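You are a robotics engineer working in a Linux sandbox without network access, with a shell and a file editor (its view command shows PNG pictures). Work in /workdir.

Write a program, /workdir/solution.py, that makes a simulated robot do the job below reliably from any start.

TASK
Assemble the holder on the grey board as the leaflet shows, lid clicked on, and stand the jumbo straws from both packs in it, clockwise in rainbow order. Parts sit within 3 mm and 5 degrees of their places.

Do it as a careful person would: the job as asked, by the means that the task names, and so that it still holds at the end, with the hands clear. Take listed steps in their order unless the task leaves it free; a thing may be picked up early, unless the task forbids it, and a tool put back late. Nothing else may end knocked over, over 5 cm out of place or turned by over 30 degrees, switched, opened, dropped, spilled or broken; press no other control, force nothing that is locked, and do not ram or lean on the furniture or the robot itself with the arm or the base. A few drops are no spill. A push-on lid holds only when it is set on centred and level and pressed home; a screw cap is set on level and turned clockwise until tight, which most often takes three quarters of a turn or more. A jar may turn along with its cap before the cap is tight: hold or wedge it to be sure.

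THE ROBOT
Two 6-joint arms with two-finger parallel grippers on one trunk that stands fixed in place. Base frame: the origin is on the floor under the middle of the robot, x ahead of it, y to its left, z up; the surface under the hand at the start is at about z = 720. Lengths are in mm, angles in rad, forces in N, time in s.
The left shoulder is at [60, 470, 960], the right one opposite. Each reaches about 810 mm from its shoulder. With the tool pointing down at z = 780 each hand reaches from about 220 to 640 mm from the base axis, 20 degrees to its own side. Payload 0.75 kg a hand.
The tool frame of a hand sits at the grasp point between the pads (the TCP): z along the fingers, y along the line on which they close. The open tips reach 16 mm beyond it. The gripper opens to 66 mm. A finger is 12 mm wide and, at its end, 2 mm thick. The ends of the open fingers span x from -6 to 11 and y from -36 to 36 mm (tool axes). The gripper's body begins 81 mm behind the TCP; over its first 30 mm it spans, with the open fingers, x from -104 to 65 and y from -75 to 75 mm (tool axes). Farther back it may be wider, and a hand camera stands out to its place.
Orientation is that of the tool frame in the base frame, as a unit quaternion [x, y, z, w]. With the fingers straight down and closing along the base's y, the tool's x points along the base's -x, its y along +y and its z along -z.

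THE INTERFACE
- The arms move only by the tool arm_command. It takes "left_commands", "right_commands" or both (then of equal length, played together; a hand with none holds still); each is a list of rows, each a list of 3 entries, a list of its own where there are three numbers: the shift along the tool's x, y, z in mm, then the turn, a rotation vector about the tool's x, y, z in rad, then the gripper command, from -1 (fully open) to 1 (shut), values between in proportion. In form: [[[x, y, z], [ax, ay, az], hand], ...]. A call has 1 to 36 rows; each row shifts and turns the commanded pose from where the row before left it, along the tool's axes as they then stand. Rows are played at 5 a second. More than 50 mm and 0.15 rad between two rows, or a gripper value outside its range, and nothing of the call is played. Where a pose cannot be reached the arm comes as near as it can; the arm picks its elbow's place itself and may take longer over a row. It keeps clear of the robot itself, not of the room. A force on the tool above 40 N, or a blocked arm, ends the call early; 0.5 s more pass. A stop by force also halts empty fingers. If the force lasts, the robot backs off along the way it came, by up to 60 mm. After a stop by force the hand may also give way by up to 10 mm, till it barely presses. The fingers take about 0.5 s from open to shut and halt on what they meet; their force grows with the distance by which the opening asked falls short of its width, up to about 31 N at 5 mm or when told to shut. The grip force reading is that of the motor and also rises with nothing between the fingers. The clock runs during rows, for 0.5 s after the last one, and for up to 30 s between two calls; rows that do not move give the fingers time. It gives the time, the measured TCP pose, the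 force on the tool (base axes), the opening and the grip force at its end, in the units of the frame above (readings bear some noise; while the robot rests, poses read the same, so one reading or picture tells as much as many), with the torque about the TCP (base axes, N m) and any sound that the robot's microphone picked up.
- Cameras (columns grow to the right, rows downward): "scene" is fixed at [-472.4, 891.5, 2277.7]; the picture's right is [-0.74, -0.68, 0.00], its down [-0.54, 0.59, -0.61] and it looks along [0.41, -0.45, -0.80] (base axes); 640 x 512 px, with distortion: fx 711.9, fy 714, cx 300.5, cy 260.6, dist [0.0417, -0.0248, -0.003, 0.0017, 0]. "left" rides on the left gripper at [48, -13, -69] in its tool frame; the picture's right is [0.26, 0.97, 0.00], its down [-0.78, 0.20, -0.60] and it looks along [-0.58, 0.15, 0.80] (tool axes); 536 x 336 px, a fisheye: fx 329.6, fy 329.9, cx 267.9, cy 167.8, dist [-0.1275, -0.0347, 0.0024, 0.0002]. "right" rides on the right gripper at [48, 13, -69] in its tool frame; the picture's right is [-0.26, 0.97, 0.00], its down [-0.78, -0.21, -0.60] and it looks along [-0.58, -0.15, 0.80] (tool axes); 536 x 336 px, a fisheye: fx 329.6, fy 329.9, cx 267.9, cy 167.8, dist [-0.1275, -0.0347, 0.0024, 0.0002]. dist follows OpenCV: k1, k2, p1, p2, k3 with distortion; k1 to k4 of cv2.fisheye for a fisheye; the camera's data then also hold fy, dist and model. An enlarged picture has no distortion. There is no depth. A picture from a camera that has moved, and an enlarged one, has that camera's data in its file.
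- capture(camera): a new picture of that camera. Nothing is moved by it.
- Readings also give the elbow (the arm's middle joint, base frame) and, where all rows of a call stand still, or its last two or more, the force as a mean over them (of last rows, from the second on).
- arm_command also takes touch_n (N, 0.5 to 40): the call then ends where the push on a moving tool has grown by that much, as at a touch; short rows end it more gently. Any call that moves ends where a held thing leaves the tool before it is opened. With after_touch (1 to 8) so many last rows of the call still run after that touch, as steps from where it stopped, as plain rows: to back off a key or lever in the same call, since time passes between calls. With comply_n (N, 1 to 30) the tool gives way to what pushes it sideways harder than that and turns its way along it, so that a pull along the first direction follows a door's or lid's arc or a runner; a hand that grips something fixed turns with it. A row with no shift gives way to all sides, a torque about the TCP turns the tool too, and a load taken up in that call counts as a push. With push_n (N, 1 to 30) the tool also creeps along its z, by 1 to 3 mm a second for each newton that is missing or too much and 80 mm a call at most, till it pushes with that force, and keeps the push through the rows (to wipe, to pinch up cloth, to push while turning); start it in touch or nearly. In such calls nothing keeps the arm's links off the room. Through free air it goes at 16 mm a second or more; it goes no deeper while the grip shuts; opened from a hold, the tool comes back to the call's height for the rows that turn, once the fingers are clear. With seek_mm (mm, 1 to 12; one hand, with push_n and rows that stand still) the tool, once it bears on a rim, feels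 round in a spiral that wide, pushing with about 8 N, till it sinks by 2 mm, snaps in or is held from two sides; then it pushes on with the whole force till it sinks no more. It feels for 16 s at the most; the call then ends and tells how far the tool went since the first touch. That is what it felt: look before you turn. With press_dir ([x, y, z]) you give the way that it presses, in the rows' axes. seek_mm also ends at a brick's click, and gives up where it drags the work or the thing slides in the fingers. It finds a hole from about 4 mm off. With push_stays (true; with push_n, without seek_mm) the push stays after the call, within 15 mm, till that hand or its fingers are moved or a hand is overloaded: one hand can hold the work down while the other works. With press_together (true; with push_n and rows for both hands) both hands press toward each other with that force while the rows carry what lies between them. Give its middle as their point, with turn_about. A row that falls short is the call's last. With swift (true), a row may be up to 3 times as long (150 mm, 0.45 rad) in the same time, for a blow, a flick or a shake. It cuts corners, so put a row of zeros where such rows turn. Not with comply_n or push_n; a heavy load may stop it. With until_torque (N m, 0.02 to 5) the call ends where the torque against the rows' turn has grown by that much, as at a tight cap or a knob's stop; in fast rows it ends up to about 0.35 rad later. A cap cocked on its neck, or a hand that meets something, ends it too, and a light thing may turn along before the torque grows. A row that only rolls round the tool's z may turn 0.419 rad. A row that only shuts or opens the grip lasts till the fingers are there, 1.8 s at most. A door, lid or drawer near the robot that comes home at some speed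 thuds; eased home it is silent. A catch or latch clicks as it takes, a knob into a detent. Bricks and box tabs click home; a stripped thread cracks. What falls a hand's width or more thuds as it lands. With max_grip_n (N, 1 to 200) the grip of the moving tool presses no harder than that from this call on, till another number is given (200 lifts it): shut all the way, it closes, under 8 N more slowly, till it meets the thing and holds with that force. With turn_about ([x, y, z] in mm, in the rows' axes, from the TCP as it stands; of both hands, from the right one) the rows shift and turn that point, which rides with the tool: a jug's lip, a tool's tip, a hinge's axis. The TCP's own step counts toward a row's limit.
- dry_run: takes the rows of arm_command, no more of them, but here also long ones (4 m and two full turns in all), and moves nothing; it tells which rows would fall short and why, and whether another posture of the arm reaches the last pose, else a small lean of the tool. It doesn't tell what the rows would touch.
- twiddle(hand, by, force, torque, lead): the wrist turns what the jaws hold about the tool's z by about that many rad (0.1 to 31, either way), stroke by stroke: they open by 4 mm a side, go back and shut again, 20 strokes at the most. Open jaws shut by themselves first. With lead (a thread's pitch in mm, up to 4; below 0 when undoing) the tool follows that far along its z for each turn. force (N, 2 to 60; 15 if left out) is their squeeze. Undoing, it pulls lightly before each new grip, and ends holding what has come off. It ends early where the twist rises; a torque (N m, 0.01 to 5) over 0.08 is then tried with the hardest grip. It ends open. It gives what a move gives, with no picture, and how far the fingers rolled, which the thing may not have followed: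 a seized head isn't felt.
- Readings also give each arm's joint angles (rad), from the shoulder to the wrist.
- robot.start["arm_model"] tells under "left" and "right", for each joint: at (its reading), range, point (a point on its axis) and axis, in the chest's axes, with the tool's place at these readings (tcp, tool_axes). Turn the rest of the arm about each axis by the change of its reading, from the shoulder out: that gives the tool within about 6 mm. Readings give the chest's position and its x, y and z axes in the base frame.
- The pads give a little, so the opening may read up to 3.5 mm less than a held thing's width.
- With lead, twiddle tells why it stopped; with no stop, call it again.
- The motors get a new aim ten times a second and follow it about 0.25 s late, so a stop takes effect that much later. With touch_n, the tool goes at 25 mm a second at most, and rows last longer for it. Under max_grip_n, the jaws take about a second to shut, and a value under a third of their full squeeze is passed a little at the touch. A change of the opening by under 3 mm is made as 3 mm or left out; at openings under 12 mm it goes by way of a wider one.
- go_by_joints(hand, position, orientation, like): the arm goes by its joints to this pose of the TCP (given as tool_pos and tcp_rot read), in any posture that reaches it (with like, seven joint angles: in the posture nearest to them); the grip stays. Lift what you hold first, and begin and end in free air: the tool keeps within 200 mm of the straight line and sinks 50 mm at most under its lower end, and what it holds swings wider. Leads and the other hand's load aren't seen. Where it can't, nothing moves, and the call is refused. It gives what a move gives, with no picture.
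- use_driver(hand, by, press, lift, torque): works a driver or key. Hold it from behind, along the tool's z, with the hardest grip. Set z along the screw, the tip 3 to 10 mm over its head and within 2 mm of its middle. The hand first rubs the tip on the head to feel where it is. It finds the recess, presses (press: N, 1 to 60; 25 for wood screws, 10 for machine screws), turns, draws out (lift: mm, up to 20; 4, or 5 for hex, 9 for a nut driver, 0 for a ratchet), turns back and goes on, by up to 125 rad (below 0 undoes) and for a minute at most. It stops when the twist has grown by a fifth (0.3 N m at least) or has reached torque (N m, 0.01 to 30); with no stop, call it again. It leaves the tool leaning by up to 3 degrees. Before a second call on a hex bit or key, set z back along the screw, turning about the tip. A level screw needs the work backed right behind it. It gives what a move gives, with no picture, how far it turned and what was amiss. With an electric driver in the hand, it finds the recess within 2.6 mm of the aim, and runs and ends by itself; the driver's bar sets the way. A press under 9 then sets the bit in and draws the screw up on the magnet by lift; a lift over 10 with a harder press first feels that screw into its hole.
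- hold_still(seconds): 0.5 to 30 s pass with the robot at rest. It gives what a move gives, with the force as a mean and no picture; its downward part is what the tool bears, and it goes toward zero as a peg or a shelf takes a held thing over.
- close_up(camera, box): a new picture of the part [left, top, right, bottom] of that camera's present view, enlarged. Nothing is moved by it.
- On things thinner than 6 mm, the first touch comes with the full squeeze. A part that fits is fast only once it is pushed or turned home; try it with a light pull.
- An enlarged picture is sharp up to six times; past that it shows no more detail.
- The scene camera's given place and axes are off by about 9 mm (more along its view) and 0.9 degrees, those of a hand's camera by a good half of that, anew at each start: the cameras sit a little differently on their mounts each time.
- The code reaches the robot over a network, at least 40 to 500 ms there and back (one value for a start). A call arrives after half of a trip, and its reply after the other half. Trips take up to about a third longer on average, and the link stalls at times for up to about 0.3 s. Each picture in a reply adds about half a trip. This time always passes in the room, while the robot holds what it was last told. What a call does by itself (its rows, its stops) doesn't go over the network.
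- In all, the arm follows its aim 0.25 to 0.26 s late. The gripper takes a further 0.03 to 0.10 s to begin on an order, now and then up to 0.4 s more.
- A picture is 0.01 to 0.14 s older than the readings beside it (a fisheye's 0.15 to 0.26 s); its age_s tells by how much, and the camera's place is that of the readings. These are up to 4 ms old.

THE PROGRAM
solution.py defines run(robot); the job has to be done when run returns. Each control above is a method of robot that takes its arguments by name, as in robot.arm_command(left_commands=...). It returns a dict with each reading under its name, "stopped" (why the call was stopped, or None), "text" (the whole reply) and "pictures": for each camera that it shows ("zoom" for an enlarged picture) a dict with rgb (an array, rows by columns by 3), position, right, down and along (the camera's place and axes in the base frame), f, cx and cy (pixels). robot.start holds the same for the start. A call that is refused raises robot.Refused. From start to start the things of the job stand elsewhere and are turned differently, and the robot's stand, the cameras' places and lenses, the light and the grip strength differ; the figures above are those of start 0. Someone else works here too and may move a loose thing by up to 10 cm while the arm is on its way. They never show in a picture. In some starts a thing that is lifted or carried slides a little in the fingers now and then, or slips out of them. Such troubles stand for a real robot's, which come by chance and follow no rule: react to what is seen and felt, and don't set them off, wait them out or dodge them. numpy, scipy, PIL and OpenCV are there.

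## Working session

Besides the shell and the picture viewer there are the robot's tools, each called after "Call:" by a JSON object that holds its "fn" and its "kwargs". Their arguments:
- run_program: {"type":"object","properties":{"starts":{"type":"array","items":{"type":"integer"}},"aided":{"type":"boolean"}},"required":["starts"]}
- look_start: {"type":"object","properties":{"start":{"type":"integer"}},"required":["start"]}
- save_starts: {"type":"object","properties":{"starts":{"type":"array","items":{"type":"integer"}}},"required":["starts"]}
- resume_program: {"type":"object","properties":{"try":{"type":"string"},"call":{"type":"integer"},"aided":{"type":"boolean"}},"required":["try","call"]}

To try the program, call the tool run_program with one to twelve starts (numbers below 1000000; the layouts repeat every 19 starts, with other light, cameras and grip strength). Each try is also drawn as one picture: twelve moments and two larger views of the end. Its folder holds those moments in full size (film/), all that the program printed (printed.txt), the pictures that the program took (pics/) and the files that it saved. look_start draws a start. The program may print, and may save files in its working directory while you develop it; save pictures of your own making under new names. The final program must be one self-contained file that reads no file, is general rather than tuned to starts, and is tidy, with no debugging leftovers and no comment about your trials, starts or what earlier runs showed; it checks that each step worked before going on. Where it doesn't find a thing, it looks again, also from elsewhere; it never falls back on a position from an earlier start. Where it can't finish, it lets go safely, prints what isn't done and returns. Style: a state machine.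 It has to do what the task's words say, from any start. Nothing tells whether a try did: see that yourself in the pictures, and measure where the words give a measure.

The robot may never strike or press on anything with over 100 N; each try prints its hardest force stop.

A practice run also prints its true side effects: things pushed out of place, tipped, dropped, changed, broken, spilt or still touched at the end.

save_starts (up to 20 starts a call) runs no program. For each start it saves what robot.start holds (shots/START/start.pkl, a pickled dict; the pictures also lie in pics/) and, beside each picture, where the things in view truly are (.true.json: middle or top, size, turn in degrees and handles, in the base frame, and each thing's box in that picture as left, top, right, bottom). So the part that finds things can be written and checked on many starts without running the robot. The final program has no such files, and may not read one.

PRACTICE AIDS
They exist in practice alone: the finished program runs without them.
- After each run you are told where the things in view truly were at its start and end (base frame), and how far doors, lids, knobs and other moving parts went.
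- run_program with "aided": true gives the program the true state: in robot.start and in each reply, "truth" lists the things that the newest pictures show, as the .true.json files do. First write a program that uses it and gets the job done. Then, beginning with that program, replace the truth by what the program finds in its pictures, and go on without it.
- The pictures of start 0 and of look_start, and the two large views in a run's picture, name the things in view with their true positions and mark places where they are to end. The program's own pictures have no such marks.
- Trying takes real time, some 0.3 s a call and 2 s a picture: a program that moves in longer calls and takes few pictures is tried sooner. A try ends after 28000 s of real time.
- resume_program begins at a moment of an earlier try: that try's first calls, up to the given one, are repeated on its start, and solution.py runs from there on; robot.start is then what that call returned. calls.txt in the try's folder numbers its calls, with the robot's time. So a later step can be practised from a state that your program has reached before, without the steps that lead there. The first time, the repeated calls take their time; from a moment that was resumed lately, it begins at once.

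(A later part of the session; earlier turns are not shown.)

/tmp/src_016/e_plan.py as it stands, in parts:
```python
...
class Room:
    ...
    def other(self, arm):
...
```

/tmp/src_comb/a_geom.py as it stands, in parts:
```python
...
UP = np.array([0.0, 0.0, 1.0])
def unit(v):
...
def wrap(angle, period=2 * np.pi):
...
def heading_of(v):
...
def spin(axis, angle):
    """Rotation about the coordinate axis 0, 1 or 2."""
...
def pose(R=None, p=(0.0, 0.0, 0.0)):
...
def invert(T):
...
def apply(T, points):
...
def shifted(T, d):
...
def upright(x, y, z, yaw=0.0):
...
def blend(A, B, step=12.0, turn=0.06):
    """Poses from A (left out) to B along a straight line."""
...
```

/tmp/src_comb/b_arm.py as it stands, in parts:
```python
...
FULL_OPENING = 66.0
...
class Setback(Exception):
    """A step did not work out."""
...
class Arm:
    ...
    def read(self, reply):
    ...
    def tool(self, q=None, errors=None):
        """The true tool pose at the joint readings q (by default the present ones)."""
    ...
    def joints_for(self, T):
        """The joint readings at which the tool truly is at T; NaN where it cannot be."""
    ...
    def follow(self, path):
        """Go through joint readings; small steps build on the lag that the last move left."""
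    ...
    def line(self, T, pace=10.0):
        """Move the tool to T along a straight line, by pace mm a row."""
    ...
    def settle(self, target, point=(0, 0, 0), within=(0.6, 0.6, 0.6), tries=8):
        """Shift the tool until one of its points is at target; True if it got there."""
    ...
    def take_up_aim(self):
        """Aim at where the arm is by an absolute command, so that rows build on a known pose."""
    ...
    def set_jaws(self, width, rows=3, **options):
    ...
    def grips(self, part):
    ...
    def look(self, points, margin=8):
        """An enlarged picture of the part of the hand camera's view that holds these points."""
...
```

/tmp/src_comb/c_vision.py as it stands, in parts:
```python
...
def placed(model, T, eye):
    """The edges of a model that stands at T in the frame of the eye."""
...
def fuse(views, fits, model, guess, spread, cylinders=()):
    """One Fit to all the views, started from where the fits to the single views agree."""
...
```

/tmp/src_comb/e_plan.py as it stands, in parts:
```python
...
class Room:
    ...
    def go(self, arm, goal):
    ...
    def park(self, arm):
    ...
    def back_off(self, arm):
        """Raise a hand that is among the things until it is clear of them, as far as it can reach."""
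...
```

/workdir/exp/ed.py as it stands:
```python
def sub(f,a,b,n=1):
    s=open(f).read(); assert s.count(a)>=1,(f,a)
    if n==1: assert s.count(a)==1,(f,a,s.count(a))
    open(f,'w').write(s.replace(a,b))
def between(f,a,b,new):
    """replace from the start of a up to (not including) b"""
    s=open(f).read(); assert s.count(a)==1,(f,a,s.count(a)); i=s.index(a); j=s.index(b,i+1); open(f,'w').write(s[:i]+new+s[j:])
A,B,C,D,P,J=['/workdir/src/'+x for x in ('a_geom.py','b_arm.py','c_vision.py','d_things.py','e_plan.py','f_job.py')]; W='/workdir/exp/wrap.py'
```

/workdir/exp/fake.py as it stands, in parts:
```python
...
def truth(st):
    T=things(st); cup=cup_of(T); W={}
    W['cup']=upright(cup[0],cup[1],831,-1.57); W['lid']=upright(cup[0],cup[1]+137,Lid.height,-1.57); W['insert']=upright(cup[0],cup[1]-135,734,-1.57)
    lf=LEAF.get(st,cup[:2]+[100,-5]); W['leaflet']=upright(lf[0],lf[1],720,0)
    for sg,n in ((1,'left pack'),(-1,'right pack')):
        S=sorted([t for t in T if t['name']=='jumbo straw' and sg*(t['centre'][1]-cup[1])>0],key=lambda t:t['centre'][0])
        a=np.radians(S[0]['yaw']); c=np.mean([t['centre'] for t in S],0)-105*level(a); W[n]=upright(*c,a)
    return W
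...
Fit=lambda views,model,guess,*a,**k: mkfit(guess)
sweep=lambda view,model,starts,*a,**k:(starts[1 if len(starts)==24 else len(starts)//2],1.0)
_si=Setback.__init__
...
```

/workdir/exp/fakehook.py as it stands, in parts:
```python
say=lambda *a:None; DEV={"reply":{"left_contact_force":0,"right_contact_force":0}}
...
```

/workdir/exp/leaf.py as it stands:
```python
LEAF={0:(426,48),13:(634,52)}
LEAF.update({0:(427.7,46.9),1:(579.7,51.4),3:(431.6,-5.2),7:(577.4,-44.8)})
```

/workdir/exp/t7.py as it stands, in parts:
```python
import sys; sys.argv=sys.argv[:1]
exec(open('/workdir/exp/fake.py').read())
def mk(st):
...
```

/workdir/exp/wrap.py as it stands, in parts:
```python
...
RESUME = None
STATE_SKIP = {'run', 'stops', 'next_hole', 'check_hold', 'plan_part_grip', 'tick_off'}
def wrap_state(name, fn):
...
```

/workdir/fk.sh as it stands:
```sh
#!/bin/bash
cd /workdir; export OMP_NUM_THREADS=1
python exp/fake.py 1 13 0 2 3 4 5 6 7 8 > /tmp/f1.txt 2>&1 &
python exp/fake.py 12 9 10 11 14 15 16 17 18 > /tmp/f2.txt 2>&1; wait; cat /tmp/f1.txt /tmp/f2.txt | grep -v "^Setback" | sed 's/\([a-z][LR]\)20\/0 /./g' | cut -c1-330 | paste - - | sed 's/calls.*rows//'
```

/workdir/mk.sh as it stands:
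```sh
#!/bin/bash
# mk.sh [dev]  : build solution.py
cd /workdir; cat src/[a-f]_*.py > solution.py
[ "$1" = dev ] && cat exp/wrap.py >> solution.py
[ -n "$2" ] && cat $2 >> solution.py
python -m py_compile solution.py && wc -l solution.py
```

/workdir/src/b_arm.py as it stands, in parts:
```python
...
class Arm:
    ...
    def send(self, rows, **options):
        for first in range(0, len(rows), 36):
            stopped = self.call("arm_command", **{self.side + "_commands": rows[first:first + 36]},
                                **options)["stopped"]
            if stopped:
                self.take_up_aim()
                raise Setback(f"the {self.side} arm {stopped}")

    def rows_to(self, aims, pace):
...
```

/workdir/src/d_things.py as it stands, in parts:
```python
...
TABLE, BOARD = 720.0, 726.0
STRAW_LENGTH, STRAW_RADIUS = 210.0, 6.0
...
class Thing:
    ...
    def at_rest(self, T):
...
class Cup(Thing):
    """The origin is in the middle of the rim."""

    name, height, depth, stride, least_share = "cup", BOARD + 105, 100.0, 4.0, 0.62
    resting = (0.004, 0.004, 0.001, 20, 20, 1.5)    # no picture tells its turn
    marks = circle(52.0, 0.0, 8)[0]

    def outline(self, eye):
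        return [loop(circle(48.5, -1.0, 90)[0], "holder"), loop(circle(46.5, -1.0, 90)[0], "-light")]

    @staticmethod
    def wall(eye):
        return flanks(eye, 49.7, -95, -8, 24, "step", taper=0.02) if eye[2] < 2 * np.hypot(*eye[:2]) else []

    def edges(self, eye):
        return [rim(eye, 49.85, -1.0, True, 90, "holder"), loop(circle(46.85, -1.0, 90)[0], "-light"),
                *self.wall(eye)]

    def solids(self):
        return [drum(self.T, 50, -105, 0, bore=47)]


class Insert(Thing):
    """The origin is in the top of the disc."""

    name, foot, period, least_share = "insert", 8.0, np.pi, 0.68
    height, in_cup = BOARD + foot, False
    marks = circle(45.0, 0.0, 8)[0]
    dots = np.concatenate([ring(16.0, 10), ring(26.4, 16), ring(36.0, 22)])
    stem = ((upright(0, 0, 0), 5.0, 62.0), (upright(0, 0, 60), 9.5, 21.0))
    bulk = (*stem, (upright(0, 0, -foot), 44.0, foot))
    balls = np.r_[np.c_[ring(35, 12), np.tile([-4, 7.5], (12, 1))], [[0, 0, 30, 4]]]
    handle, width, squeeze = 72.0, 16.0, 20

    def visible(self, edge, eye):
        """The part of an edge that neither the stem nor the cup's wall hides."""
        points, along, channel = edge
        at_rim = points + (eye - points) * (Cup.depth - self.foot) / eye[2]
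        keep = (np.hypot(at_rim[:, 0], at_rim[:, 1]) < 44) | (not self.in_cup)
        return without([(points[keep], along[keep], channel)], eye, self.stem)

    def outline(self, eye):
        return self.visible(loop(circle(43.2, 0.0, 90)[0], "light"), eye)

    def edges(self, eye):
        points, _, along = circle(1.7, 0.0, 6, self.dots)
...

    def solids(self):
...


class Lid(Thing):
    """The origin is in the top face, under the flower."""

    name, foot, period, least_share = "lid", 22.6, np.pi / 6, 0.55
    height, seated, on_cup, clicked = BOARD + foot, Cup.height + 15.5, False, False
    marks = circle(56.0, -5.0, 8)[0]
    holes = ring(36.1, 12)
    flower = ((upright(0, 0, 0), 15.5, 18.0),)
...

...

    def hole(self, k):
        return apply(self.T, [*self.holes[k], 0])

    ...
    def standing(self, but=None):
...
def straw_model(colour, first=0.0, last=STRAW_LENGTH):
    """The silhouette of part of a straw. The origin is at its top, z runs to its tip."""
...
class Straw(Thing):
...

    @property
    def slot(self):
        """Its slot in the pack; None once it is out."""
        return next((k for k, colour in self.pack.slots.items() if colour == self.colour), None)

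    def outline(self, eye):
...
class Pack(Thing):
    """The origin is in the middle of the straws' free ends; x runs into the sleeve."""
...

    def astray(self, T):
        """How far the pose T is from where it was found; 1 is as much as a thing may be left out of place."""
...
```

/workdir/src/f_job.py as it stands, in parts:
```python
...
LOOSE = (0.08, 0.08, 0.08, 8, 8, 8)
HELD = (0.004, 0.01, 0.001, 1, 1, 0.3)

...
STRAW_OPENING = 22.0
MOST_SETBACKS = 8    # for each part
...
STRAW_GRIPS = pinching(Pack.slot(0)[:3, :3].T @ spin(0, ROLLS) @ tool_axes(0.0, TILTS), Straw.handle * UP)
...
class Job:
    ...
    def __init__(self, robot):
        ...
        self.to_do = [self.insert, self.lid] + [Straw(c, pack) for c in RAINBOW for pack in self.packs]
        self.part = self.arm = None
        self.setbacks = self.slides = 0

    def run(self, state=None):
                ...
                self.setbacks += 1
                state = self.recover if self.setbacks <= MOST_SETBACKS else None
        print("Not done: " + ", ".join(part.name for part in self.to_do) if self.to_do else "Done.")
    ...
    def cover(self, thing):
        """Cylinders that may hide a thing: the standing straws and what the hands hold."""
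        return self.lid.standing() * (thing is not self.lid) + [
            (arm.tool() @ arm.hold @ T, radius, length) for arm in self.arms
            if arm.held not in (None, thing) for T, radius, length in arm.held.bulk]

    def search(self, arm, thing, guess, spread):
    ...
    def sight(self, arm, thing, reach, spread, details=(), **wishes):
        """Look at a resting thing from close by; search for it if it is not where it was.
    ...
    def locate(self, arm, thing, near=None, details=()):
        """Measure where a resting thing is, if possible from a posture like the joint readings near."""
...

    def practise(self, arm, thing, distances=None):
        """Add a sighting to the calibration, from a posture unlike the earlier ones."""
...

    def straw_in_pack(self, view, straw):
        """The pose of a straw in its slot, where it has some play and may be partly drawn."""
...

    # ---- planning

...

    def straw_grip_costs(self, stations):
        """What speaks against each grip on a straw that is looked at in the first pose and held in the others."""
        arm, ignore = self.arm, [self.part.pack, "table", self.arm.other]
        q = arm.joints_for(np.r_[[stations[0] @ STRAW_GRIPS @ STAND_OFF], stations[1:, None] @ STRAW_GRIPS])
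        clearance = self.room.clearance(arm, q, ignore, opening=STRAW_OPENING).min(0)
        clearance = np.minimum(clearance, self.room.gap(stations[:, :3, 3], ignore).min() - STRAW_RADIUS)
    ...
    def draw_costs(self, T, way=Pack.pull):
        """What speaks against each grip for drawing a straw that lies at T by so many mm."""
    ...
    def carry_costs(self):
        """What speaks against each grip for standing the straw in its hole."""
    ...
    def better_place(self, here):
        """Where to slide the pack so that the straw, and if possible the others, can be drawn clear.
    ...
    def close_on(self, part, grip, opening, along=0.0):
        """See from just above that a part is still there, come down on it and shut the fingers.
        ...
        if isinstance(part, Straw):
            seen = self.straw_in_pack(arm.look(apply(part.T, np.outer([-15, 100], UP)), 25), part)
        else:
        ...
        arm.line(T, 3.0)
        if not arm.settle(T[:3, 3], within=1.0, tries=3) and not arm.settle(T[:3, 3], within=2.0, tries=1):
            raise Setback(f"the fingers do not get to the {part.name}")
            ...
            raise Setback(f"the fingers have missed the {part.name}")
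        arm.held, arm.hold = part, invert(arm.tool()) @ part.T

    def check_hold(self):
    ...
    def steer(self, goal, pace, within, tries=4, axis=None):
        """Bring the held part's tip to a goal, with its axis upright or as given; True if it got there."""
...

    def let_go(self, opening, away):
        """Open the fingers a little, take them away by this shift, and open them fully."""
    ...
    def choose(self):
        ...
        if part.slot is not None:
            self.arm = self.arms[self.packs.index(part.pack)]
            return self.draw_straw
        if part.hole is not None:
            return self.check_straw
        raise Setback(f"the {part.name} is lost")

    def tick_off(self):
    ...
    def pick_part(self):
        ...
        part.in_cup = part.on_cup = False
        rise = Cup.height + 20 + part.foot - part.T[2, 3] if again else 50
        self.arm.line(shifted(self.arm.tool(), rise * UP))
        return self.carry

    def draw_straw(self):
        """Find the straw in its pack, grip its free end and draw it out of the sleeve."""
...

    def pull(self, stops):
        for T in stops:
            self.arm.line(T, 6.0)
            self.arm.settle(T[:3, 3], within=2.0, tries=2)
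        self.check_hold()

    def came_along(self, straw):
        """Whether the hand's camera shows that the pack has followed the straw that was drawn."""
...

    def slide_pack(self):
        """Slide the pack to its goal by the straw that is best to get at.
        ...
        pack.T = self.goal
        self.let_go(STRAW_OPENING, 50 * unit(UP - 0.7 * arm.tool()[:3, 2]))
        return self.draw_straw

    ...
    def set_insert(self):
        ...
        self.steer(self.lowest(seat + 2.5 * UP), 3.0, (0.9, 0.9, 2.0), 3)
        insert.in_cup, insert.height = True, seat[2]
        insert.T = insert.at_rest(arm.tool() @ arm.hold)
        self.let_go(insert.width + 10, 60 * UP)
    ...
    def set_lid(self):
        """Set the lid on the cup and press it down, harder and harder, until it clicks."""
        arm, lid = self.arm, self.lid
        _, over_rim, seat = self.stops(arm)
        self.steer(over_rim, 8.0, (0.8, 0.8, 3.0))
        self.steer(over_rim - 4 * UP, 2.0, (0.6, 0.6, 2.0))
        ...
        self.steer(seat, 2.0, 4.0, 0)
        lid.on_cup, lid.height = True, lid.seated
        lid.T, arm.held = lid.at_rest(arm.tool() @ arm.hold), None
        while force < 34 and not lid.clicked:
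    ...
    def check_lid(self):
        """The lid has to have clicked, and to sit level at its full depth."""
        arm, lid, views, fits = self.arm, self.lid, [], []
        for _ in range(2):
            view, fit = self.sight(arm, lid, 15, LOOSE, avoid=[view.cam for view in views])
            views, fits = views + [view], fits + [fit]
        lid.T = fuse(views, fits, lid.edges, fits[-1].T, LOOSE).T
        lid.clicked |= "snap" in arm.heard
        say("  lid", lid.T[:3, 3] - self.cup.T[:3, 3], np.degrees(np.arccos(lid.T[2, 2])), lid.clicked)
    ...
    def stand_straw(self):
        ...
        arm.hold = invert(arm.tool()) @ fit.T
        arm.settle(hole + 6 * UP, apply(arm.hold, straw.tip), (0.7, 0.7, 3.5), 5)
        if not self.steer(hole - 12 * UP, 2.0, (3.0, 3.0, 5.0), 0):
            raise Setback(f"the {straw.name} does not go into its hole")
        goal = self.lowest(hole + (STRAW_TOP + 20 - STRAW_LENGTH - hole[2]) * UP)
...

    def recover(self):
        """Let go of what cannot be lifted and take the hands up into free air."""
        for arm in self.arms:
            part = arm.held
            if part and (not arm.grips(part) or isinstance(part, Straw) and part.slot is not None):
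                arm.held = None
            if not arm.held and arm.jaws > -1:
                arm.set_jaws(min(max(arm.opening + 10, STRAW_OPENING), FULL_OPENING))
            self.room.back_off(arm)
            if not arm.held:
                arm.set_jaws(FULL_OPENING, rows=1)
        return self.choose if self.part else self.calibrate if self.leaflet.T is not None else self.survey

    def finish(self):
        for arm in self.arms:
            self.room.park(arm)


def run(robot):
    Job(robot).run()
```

```bash
cd /workdir; cat > /tmp/e.py <<'E'
exec(open('/workdir/exp/ed.py').read())
# things
sub(D,'''    height, in_cup = BOARD + foot, False
''','''    in_cup = False
''')
sub(D,'''    def visible(self, edge, eye):''','''    @property
    def height(self):
        return (Cup.height - Cup.depth if self.in_cup else BOARD) + self.foot

    def visible(self, edge, eye):''')
sub(D,"    height, seated, on_cup, clicked = BOARD + foot, Cup.height + 15.5, False, False\n","    seated, on_cup, clicked = Cup.height + 15.5, False, False\n")
sub(D,'''    def hole(self, k):''','''    @property
    def height(self):
        return self.seated if self.on_cup else BOARD + self.foot

    def hole(self, k):''')
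s=open(D).read()
s+='''

class FallenStraw(Thing):
    """A straw that lies about. The origin is in its middle; x runs along it."""

    height, stride = TABLE + 10, 4.0
    turns = np.radians(np.arange(-90, 90, 3))
    distances, slopes = (290, 340), (55, 70, 85)
    marks = np.outer([-110, -55, 0, 55, 110], [1, 0, 0])
    # Its poses as a Straw that is gripped at the one or the other end.
    ends = pose(spin(2, [0, np.pi])) @ shifted(Pack.slot(2.5), [-STRAW_LENGTH / 2, 0, 0])

    def __init__(self, straw):
        self.name, self.colour = straw.name, straw.colour
        self.T = upright(*apply(straw.T, straw.tip / 2)[:2], self.height, heading_of(straw.T[:3, 2]))

    def outline(self, eye):
        return placed(straw_model(self.colour), self.ends[0], eye)
'''
open(D,'w').write(s)
sub(D,'''    def outline(self, eye):
        sides = zip(self.stripe''','''    def lying(self):
        """The straws in it, as cylinders."""
        return [(self.T @ self.slot(k), STRAW_RADIUS + 2, STRAW_LENGTH) for k in self.slots]

    def outline(self, eye):
        sides = zip(self.stripe''')
# arm
sub(B,'''                self.take_up_aim()
                raise''','''                self.take_up_aim()
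                self.other.take_up_aim()
                raise''')
# job
sub(J,"state = self.recover if self.setbacks <= MOST_SETBACKS else None","state = self.recover if self.setbacks < MOST_SETBACKS + 3 else None")
sub(J,"        self.part = self.arm = None\n","        self.part = self.arm = None    # what is being put in place, and by which arm\n        self.goal = self.taken_from = self.front = None\n")
sub(J,'''        """Cylinders that may hide a thing: the standing straws and what the hands hold."""
        return self.lid.standing() * (thing is not self.lid) + [
            (arm.tool() @ arm.hold @ T, radius, length) for arm in self.arms
            if arm.held not in (None, thing) for T, radius, length in arm.held.bulk]
''','''        """Cylinders that may hide a thing or pass for it: other straws, and what the hands hold."""
        cylinders = [] if thing is self.lid else self.lid.standing()
        if isinstance(thing, FallenStraw):
            cylinders += [straw for pack in self.packs for straw in pack.lying()]
        return cylinders + [(arm.tool() @ arm.hold @ T, radius, length) for arm in self.arms
                            if arm.held not in (None, thing) for T, radius, length in arm.held.bulk]
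''')
sub(J,'''    def practise(self''','''    def measure(self, arm, thing, spread):
        """The pose of a thing that may not lie level, from two sides."""
        views, fits = [], []
        for _ in range(2):
            view, fit = self.sight(arm, thing, 15, spread, avoid=[view.cam for view in views])
            thing.T, views, fits = fit.T, views + [view], fits + [fit]
        return fuse(views, fits, thing.edges, thing.T, spread, self.cover(thing)).T

    def practise(self''')
between(J,"    def straw_in_pack","    # ---- planning",'''    @staticmethod
    def lying_straw(view, straw, guess, drawn=8):
        """The pose of a lying straw, which may be a little askew and up to drawn mm short of the guess."""
        model = straw_model(straw.colour, 0, 100)
        ends = lambda eye: model(eye)[:1] * 4 + model(eye)[1:]
        starts = shifted(guess, np.outer(np.arange(8, -drawn - 1, -4), guess[:3, 2]))
        start = sweep(view, ends, starts, 7.5, 1.5, 2.0)[0]
        fit = Fit([view], model, start, (0.05, 0.002, 0.001, 0.3, 4, 4), reach=4.0)
        if fit.share < 0.6 or fit.count < 20:
            raise Setback(f"the {straw.name} is not seen where it lay")
        return fit.T

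    def came_along(self, straw):
        """Whether the hand's camera shows that the pack has followed the straw that was drawn."""
        pack = copy.copy(straw.pack)
        pack.slots = {k: colour for k, colour in pack.slots.items() if k != straw.slot}
        guesses = shifted(pack.T, -np.outer(np.arange(0, Pack.pull + 4, 4), pack.T[:3, 0]))
        view = self.arm.look(apply(guesses[-1], pack.marks))
        T, score = sweep(view, pack.outline, guesses, 3.0, 1.5, 2.0)
        say("  came", round(score, 3), (invert(pack.T) @ T)[:3, 3])
        return score > 0.1 and (invert(pack.T) @ T)[0, 3] < -12

''')
sub(J,'''    def straw_grip_costs(self, stations):
        """What speaks against each grip on a straw that is looked at in the first pose and held in the others."""
        arm, ignore = self.arm, [self.part.pack, "table", self.arm.other]
''','''    def straw_grip_costs(self, stations):
        """What speaks against each grip on a straw that is looked at in the first pose and held in the others."""
        arm = self.arm
        ignore = ["table", arm.other] + [self.part.pack] * (self.part.slot is not None)
''')
sub(J,"self.straw_in_pack(arm.look(apply(part.T, np.outer([-15, 100], UP)), 25), part)","self.lying_straw(arm.look(apply(part.T, np.outer([-15, 100], UP)), 25), part, part.T)")
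sub(J,"within=1.0, tries=3) and not arm.settle(T[:3, 3], within=2.0, tries=1)","within=1.0, tries=3) and not arm.settle(T[:3, 3], within=2.0, tries=4)")
sub(J,'''        arm.held, arm.hold = part, invert(arm.tool()) @ part.T
''','''        hold = invert(arm.tool()) @ part.T
        arm.held, arm.hold = part, shifted(hold, apply(hold, (part.handle + along) * UP) * [0, -1, 0])

    def lift(self, rise=50.0):
        self.taken_from = shifted(self.arm.tool(), np.outer([rise, 0], UP))
        self.arm.line(self.taken_from[0])
        return self.carry
''')
sub(J,'''        if part.hole is not None:
            return self.check_straw
        raise Setback(f"the {part.name} is lost")
''','''        return self.pick_up_straw if part.hole is None else self.check_straw
''')
sub(J,'''        rise = Cup.height + 20 + part.foot - part.T[2, 3] if again else 50
        self.arm.line(shifted(self.arm.tool(), rise * UP))
        return self.carry
''','''        return self.lift(Cup.height + 20 + part.foot - part.T[2, 3]) if again else self.lift()
''')
between(J,"    def draw_straw","    def slide_pack",'''    def grip_straw(self):
        """Find the straw in its pack and grip its free end, if there is room to draw it."""
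        arm, straw, pack = self.arm, self.part, self.part.pack
        self.room.park(arm.other)
        slot, before = Pack.slot(straw.slot), pack.T
        view = self.locate(arm, pack, arm.joints_for(pack.T @ slot @ STRAW_GRIPS[0]),
                           apply(slot, np.outer([-8, 20, 45, 70], UP)))
        if np.linalg.norm(apply(pack.T, pack.middle) - apply(before, pack.middle)) > 20:
            pack.home = pack.T @ invert(before) @ pack.home    # someone else has moved it
        straw.T = self.lying_straw(view, straw, pack.T @ slot, 90)
        costs = self.draw_costs(straw.T, pack.way_out(straw)) + self.carry_costs()
        self.goal = self.better_place(costs.min()) if self.slides < 4 else None
        if self.goal is not None:
            return self.slide_pack
        if np.isinf(costs.min()):
            raise Setback(f"there is no room to draw the {straw.name}")
        self.close_on(straw, STRAW_GRIPS[costs.argmin()], STRAW_OPENING)
        return self.draw_straw

    def draw_straw(self):
        """Draw the straw out of the sleeve. If the pack comes along, it is pushed back."""
        arm, straw, pack = self.arm, self.part, self.part.pack
        way, start = pack.way_out(straw), straw.T @ invert(arm.hold)
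        askew = wrap(heading_of(pack.T[:3, 0]) - heading_of(straw.T[:3, 2]))
        if abs(askew) > 0.04:
            # It rides on a tooth of the inner comb: turn it back and lower its tip into the notch.
            at_comb = pose(p=(Pack.comb + Pack.pull - way) * UP)
            for turn in pose(spin(0, askew) @ spin(1, [0, -0.045])):
                start = straw.T @ at_comb @ turn @ invert(arm.hold @ at_comb)
                arm.follow(arm.joints_for(blend(arm.tool(), start, 2, 0.02)))
        stops = shifted(start, 3 * UP - np.outer(np.linspace(0, way, 5), pack.T[:3, 0]))
        self.pull(stops)
        if self.came_along(straw):
            self.pull(stops[-2::-1])
            raise Setback(f"the {straw.name} sticks in it")
        del pack.slots[straw.slot]
        return self.lift()

    def pick_up_straw(self):
        """Find a straw that has fallen from the fingers, and take it up by either end with the fingertips."""
        arm, straw, fallen = self.arm, self.part, FallenStraw(self.part)
        self.room.park(arm.other)
        ends = self.measure(arm, fallen, FALLEN) @ fallen.ends
        straw.T, higher = ends[0], pose(p=[5, 0, 0])
        costs = [self.straw_grip_costs(shifted(T @ higher, np.outer([0, 0, 50], UP))) for T in ends]
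        end, best = np.unravel_index(np.argmin(costs + self.carry_costs()), np.shape(costs))
        if np.isinf(costs[end][best]):
            raise Setback(f"the fallen {straw.name} cannot be reached")
        straw.T = ends[end]
        self.close_on(straw, higher @ STRAW_GRIPS[best], STRAW_OPENING)
        return self.lift()

''')
sub(J,'''    def let_go(self''','''    def pull(self, stops):
        for T in stops:
            self.arm.line(T, 6.0)
            self.arm.settle(T[:3, 3], within=2.0, tries=2)
        self.check_hold()

    def let_go(self''')
sub(J,'''            self.arm = self.arms[self.packs.index(part.pack)]
            return self.draw_straw''','''            self.arm = self.arms[self.packs.index(part.pack)]
            return self.grip_straw''')
sub(J,'''        self.let_go(STRAW_OPENING, 50 * unit(UP - 0.7 * arm.tool()[:3, 2]))
        return self.draw_straw''','''        self.let_go(STRAW_OPENING, 50 * unit(UP - 0.7 * arm.tool()[:3, 2]))
        return self.grip_straw''')
sub(D,'''    def astray(self, T):''','''    def way_out(self, straw):
        return self.pull + apply(invert(self.T), straw.T[:3, 3])[0]

    def astray(self, T):''')
sub(J,"HELD = (","FALLEN = (0.001, 0.08, 0.08, 8, 8, 8)\nHELD = (")
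sub(J,"        insert.in_cup, insert.height = True, seat[2]\n","        insert.in_cup = True\n")
sub(J,"        lid.on_cup, lid.height = True, lid.seated\n","        lid.on_cup = True\n")
sub(J,'''        arm, lid, views, fits = self.arm, self.lid, [], []
        for _ in range(2):
            view, fit = self.sight(arm, lid, 15, LOOSE, avoid=[view.cam for view in views])
            views, fits = views + [view], fits + [fit]
        lid.T = fuse(views, fits, lid.edges, fits[-1].T, LOOSE).T
''','''        arm, lid = self.arm, self.lid
        lid.T = self.measure(arm, lid, LOOSE)
''')
sub(J,'''        arm.settle(hole + 6 * UP, apply(arm.hold, straw.tip), (0.7, 0.7, 3.5), 5)
        if not self.steer(hole - 12 * UP, 2.0, (3.0, 3.0, 5.0), 0):
''','''        # Short steps down keep the joints' friction on one side, so that the tip stays on its line.
        for height, tries in ((6.0, 1), (4.2, 2), (2.4, 5)):
            arm.settle(hole + height * UP, apply(arm.hold, straw.tip), (0.7, 0.7, 1.3), tries)
        if not self.steer(hole - 7 * UP, 2.0, (3.0, 3.0, 4.0), 0):
''')
between(J,"    def recover(self):","    def finish(self):",'''    def recover(self):
        """Let go of what cannot be lifted and take the hands up into free air."""
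        for arm in self.arms:
            part = arm.held
            if part and (not arm.grips(part) or isinstance(part, Straw) and part.slot is not None):
                T, arm.held = arm.tool() @ arm.hold, None
                part.T = T if isinstance(part, Straw) else part.at_rest(T)
            if not arm.held and arm.jaws > -1:
                arm.set_jaws(min(max(arm.opening + 10, STRAW_OPENING), FULL_OPENING))
            self.room.back_off(arm)
            if not arm.held:
                arm.set_jaws(FULL_OPENING, rows=1)
        if self.setbacks > MOST_SETBACKS:
            return self.give_up
        return self.choose if self.part else self.calibrate if self.leaflet.T is not None else self.survey

    def give_up(self):
        """Put what is held back where it was lifted."""
        arm = self.arm
        if arm and arm.held:
            self.room.park(arm.other)
            self.room.go(arm, arm.joints_for(self.taken_from[0]))
            arm.line(self.taken_from[1], 4.0)
            self.let_go(self.part.width + 10, 50 * UP)
        return self.finish

''')
sub(W,"'plan_part_grip', 'tick_off'}","'plan_part_grip', 'tick_off', 'lift'}")
sub('/workdir/exp/fake.py',"cup[1]+137,Lid.height","cup[1]+137,Lid().height")
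sub('/workdir/exp/fake.py',"(starts[1 if len(starts)==24 else len(starts)//2],1.0)","(starts[2 if len(starts) in (25,5) else len(starts)//2],1.0 if len(starts)!=28 else 0)")
E
python /tmp/e.py; ./mk.sh dev; ./fk.sh | cut -c1-250
```

```text
1953 solution.py
insert right 30 lid left 5 rL0/0 Traceback (most recent call last):	  File "/workdir/exp/fake.py", line 58, in <module>
    try: f.job.run()	         ~~~~~~~~~^^
  File "/workdir/src/f_job.py", line 54, in run	    state = state()
  File "<string>", line 15, in slide_pack	  File "/workdir/src/f_job.py", line 486, in slide_pack
    self.close_on(handle, STRAW_GRIPS[costs[slot].argmin()], STRAW_OPENING, along)	    ~~~~~~~~~~~~~^^^^^^^^^^^^^^^^^^^^^^^^^^^^^^^^^^^^^^^^^^^^^^^^^^^^^^^^^^^^^^^^^
TypeError: close_on() takes 4 positional arguments but 5 were given	
1 233  19 s	insert right 40 lid left 10 rL15/0 Traceback (most recent call last):
  File "/workdir/exp/fake.py", line 58, in <module>	    try: f.job.run()
         ~~~~~~~~~^^	  File "/workdir/src/f_job.py", line 54, in run
    state = state()	  File "<string>", line 15, in slide_pack
  File "/workdir/src/f_job.py", line 486, in slide_pack	    self.close_on(handle, STRAW_GRIPS[costs[slot].argmin()], STRAW_OPENING, along)
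    ~~~~~~~~~~~~~^^^^^^^^^^^^^^^^^^^^^^^^^^^^^^^^^^^^^^^^^^^^^^^^^^^^^^^^^^^^^^^^^	TypeError: close_on() takes 4 positional arguments but 5 were given
	13 233  16 s
insert left 10 lid left 0 .Traceback (most recent call last):	  File "/workdir/exp/fake.py", line 58, in <module>
    try: f.job.run()	         ~~~~~~~~~^^
  File "/workdir/src/f_job.py", line 54, in run	    state = state()
  File "<string>", line 15, in slide_pack	  File "/workdir/src/f_job.py", line 486, in slide_pack
    self.close_on(handle, STRAW_GRIPS[costs[slot].argmin()], STRAW_OPENING, along)	    ~~~~~~~~~~~~~^^^^^^^^^^^^^^^^^^^^^^^^^^^^^^^^^^^^^^^^^^^^^^^^^^^^^^^^^^^^^^^^^
TypeError: close_on() takes 4 positional arguments but 5 were given	
0 238  19 s	insert left 30 lid left 5 rL15/-14 .oL0/0 oR10/14 .yR10/0 gL0/0 .bL0/-14 ..pR15/14 Done.
2 733  19 s	insert right 0 lid left 0 .rR0/0 Traceback (most recent call last):
  File "/workdir/exp/fake.py", line 58, in <module>	    try: f.job.run()
         ~~~~~~~~~^^	  File "/workdir/src/f_job.py", line 54, in run
    state = state()	  File "<string>", line 15, in slide_pack
  File "/workdir/src/f_job.py", line 486, in slide_pack	    self.close_on(handle, STRAW_GRIPS[costs[slot].argmin()], STRAW_OPENING, along)
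    ~~~~~~~~~~~~~^^^^^^^^^^^^^^^^^^^^^^^^^^^^^^^^^^^^^^^^^^^^^^^^^^^^^^^^^^^^^^^^^	TypeError: close_on() takes 4 positional arguments but 5 were given
	3 281  15 s
insert right 15 lid left 30 rL0/-14 rR15/0 Traceback (most recent call last):	  File "/workdir/exp/fake.py", line 58, in <module>
    try: f.job.run()	         ~~~~~~~~~^^
  File "/workdir/src/f_job.py", line 54, in run	    state = state()
  File "<string>", line 15, in slide_pack	  File "/workdir/src/f_job.py", line 486, in slide_pack
    self.close_on(handle, STRAW_GRIPS[costs[slot].argmin()], STRAW_OPENING, along)	    ~~~~~~~~~~~~~^^^^^^^^^^^^^^^^^^^^^^^^^^^^^^^^^^^^^^^^^^^^^^^^^^^^^^^^^^^^^^^^^
TypeError: close_on() takes 4 positional arguments but 5 were given	
4 278  12 s	insert right 20 lid left 0 .rR15/0 .Traceback (most recent call last):
  File "/workdir/exp/fake.py", line 58, in <module>	    try: f.job.run()
         ~~~~~~~~~^^	  File "/workdir/src/f_job.py", line 54, in run
    state = state()	  File "<string>", line 15, in slide_pack
  File "/workdir/src/f_job.py", line 486, in slide_pack	    self.close_on(handle, STRAW_GRIPS[costs[slot].argmin()], STRAW_OPENING, along)
    ~~~~~~~~~~~~~^^^^^^^^^^^^^^^^^^^^^^^^^^^^^^^^^^^^^^^^^^^^^^^^^^^^^^^^^^^^^^^^^	TypeError: close_on() takes 4 positional arguments but 5 were given
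	5 326  14 s
insert right 0 lid left 0 .Traceback (most recent call last):	  File "/workdir/exp/fake.py", line 58, in <module>
    try: f.job.run()	         ~~~~~~~~~^^
  File "/workdir/src/f_job.py", line 54, in run	    state = state()
  File "<string>", line 15, in slide_pack	  File "/workdir/src/f_job.py", line 486, in slide_pack
    self.close_on(handle, STRAW_GRIPS[costs[slot].argmin()], STRAW_OPENING, along)	    ~~~~~~~~~~~~~^^^^^^^^^^^^^^^^^^^^^^^^^^^^^^^^^^^^^^^^^^^^^^^^^^^^^^^^^^^^^^^^^
TypeError: close_on() takes 4 positional arguments but 5 were given	
6 238  24 s	insert right 10 lid left 25 rL0/0 .oL0/-14 oR20/14 yL15/0 .gL0/0 .Traceback (most recent call last):
  File "/workdir/exp/fake.py", line 58, in <module>	    try: f.job.run()
         ~~~~~~~~~^^	  File "/workdir/src/f_job.py", line 54, in run
    state = state()	  File "<string>", line 15, in slide_pack
  File "/workdir/src/f_job.py", line 486, in slide_pack	    self.close_on(handle, STRAW_GRIPS[costs[slot].argmin()], STRAW_OPENING, along)
    ~~~~~~~~~~~~~^^^^^^^^^^^^^^^^^^^^^^^^^^^^^^^^^^^^^^^^^^^^^^^^^^^^^^^^^^^^^^^^^	TypeError: close_on() takes 4 positional arguments but 5 were given
	7 552  18 s
insert left 10 lid left 0 .rR10/0 .Traceback (most recent call last):	  File "/workdir/exp/fake.py", line 58, in <module>
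    try: f.job.run()	         ~~~~~~~~~^^
  File "/workdir/src/f_job.py", line 54, in run	    state = state()
  File "<string>", line 15, in slide_pack	  File "/workdir/src/f_job.py", line 486, in slide_pack
    self.close_on(handle, STRAW_GRIPS[costs[slot].argmin()], STRAW_OPENING, along)	    ~~~~~~~~~~~~~^^^^^^^^^^^^^^^^^^^^^^^^^^^^^^^^^^^^^^^^^^^^^^^^^^^^^^^^^^^^^^^^^
TypeError: close_on() takes 4 positional arguments but 5 were given	
8 325  15 s	insert right 0 lid left 20 rL0/0 Traceback (most recent call last):
  File "/workdir/exp/fake.py", line 58, in <module>	    try: f.job.run()
         ~~~~~~~~~^^	  File "/workdir/src/f_job.py", line 54, in run
    state = state()	  File "<string>", line 15, in slide_pack
  File "/workdir/src/f_job.py", line 486, in slide_pack	    self.close_on(handle, STRAW_GRIPS[costs[slot].argmin()], STRAW_OPENING, along)
    ~~~~~~~~~~~~~^^^^^^^^^^^^^^^^^^^^^^^^^^^^^^^^^^^^^^^^^^^^^^^^^^^^^^^^^^^^^^^^^	TypeError: close_on() takes 4 positional arguments but 5 were given
	12 232  23 s
insert right 0 lid left 0 rL15/0 rR0/-14 Traceback (most recent call last):	  File "/workdir/exp/fake.py", line 58, in <module>
    try: f.job.run()	         ~~~~~~~~~^^
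  File "/workdir/src/f_job.py", line 54, in run	    state = state()
  File "<string>", line 15, in slide_pack	  File "/workdir/src/f_job.py", line 486, in slide_pack
    self.close_on(handle, STRAW_GRIPS[costs[slot].argmin()], STRAW_OPENING, along)	    ~~~~~~~~~~~~~^^^^^^^^^^^^^^^^^^^^^^^^^^^^^^^^^^^^^^^^^^^^^^^^^^^^^^^^^^^^^^^^^
TypeError: close_on() takes 4 positional arguments but 5 were given	
9 285  17 s	insert left 0 lid left 0 Traceback (most recent call last):
  File "/workdir/exp/fake.py", line 58, in <module>	    try: f.job.run()
         ~~~~~~~~~^^	  File "/workdir/src/f_job.py", line 54, in run
    state = state()	  File "<string>", line 15, in slide_pack
  File "/workdir/src/f_job.py", line 486, in slide_pack	    self.close_on(handle, STRAW_GRIPS[costs[slot].argmin()], STRAW_OPENING, along)
    ~~~~~~~~~~~~~^^^^^^^^^^^^^^^^^^^^^^^^^^^^^^^^^^^^^^^^^^^^^^^^^^^^^^^^^^^^^^^^^	TypeError: close_on() takes 4 positional arguments but 5 were given
	10 194  19 s
insert right 0 lid left 0 Traceback (most recent call last):	  File "/workdir/exp/fake.py", line 58, in <module>
    try: f.job.run()	         ~~~~~~~~~^^
  File "/workdir/src/f_job.py", line 54, in run	    state = state()
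  File "<string>", line 15, in slide_pack	  File "/workdir/src/f_job.py", line 486, in slide_pack
    self.close_on(handle, STRAW_GRIPS[costs[slot].argmin()], STRAW_OPENING, along)	    ~~~~~~~~~~~~~^^^^^^^^^^^^^^^^^^^^^^^^^^^^^^^^^^^^^^^^^^^^^^^^^^^^^^^^^^^^^^^^^
TypeError: close_on() takes 4 positional arguments but 5 were given	
11 190  20 s	insert right 0 lid left 20 ..oL15/-14 Traceback (most recent call last):
  File "/workdir/exp/fake.py", line 58, in <module>	    try: f.job.run()
         ~~~~~~~~~^^	  File "/workdir/src/f_job.py", line 54, in run
    state = state()	  File "<string>", line 15, in slide_pack
  File "/workdir/src/f_job.py", line 486, in slide_pack	    self.close_on(handle, STRAW_GRIPS[costs[slot].argmin()], STRAW_OPENING, along)
    ~~~~~~~~~~~~~^^^^^^^^^^^^^^^^^^^^^^^^^^^^^^^^^^^^^^^^^^^^^^^^^^^^^^^^^^^^^^^^^	TypeError: close_on() takes 4 positional arguments but 5 were given
	14 325  15 s
insert right 25 lid left 10 rL20/-14 rR15/0 Traceback (most recent call last):	  File "/workdir/exp/fake.py", line 58, in <module>
    try: f.job.run()	         ~~~~~~~~~^^
  File "/workdir/src/f_job.py", line 54, in run	    state = state()
  File "<string>", line 15, in slide_pack	  File "/workdir/src/f_job.py", line 486, in slide_pack
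    self.close_on(handle, STRAW_GRIPS[costs[slot].argmin()], STRAW_OPENING, along)	    ~~~~~~~~~~~~~^^^^^^^^^^^^^^^^^^^^^^^^^^^^^^^^^^^^^^^^^^^^^^^^^^^^^^^^^^^^^^^^^
TypeError: close_on() takes 4 positional arguments but 5 were given	
15 276  13 s	insert right 0 lid right 5 Traceback (most recent call last):
  File "/workdir/exp/fake.py", line 58, in <module>	    try: f.job.run()
         ~~~~~~~~~^^	  File "/workdir/src/f_job.py", line 54, in run
    state = state()	  File "<string>", line 15, in slide_pack
  File "/workdir/src/f_job.py", line 486, in slide_pack	    self.close_on(handle, STRAW_GRIPS[costs[slot].argmin()], STRAW_OPENING, along)
    ~~~~~~~~~~~~~^^^^^^^^^^^^^^^^^^^^^^^^^^^^^^^^^^^^^^^^^^^^^^^^^^^^^^^^^^^^^^^^^	TypeError: close_on() takes 4 positional arguments but 5 were given
	16 193  22 s
insert right 20 lid left 15 rL15/-14 rR10/0 Traceback (most recent call last):	  File "/workdir/exp/fake.py", line 58, in <module>
    try: f.job.run()	         ~~~~~~~~~^^
  File "/workdir/src/f_job.py", line 54, in run	    state = state()
  File "<string>", line 15, in slide_pack	  File "/workdir/src/f_job.py", line 486, in slide_pack
    self.close_on(handle, STRAW_GRIPS[costs[slot].argmin()], STRAW_OPENING, along)	    ~~~~~~~~~~~~~^^^^^^^^^^^^^^^^^^^^^^^^^^^^^^^^^^^^^^^^^^^^^^^^^^^^^^^^^^^^^^^^^
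TypeError: close_on() takes 4 positional arguments but 5 were given	
17 280  14 s	insert left 0 lid left 0 .rR0/0 .Traceback (most recent call last):
  File "/workdir/exp/fake.py", line 58, in <module>	    try: f.job.run()
         ~~~~~~~~~^^	  File "/workdir/src/f_job.py", line 54, in run
    state = state()	  File "<string>", line 15, in slide_pack
  File "/workdir/src/f_job.py", line 486, in slide_pack	    self.close_on(handle, STRAW_GRIPS[costs[slot].argmin()], STRAW_OPENING, along)
    ~~~~~~~~~~~~~^^^^^^^^^^^^^^^^^^^^^^^^^^^^^^^^^^^^^^^^^^^^^^^^^^^^^^^^^^^^^^^^^	TypeError: close_on() takes 4 positional arguments but 5 were given
	18 330  20 s
```

```bash
cd /workdir && cat exp/fakehook.py | head -80 && cat fk.sh && wc -l src/*.py
```

```text
say=lambda *a:None; DEV={"reply":{"left_contact_force":0,"right_contact_force":0}}
_pr=Arm.press
def press(self,n): _pr(self,n); self.heard="snap"
Arm.press=press
_close=Job.close_on
def close_on(self,part,grip,opening):
    f.width=part.width
    if isinstance(part,Straw):
        k=np.argmin(np.abs(STRAW_GRIPS-grip).sum((1,2))); print(f'{part.colour[0]}{self.arm.side[0].upper()}{np.degrees(TILTS[k]):.0f}/{np.degrees(ROLLS[k]):.0f}',end=' ')
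    else: print(part.name,self.arm.side,round(np.degrees(np.arccos(-grip[2,2]))),end=' ')
    _close(self,part,grip,opening)
Job.close_on=close_on
_mr=Job.slide_pack
def slide_pack(self):
    r=_mr(self); p=self.part.pack; print('MOVE',(apply(p.T,p.middle)-apply(p.home,p.middle))[:2].round(),round(np.degrees(wrap(heading_of(p.T[:3,0])-heading_of(p.home[:3,0])))),end=' '); return r
Job.slide_pack=slide_pack
MOST_SETBACKS=1
#!/bin/bash
cd /workdir; export OMP_NUM_THREADS=1
python exp/fake.py 1 13 0 2 3 4 5 6 7 8 > /tmp/f1.txt 2>&1 &
python exp/fake.py 12 9 10 11 14 15 16 17 18 > /tmp/f2.txt 2>&1; wait; cat /tmp/f1.txt /tmp/f2.txt | grep -v "^Setback" | sed 's/\([a-z][LR]\)20\/0 /./g' | cut -c1-330 | paste - - | sed 's/calls.*rows//'
  157 src/a_geom.py
  191 src/b_arm.py
  243 src/c_vision.py
  331 src/d_things.py
  196 src/e_plan.py
  699 src/f_job.py
 1817 total
```

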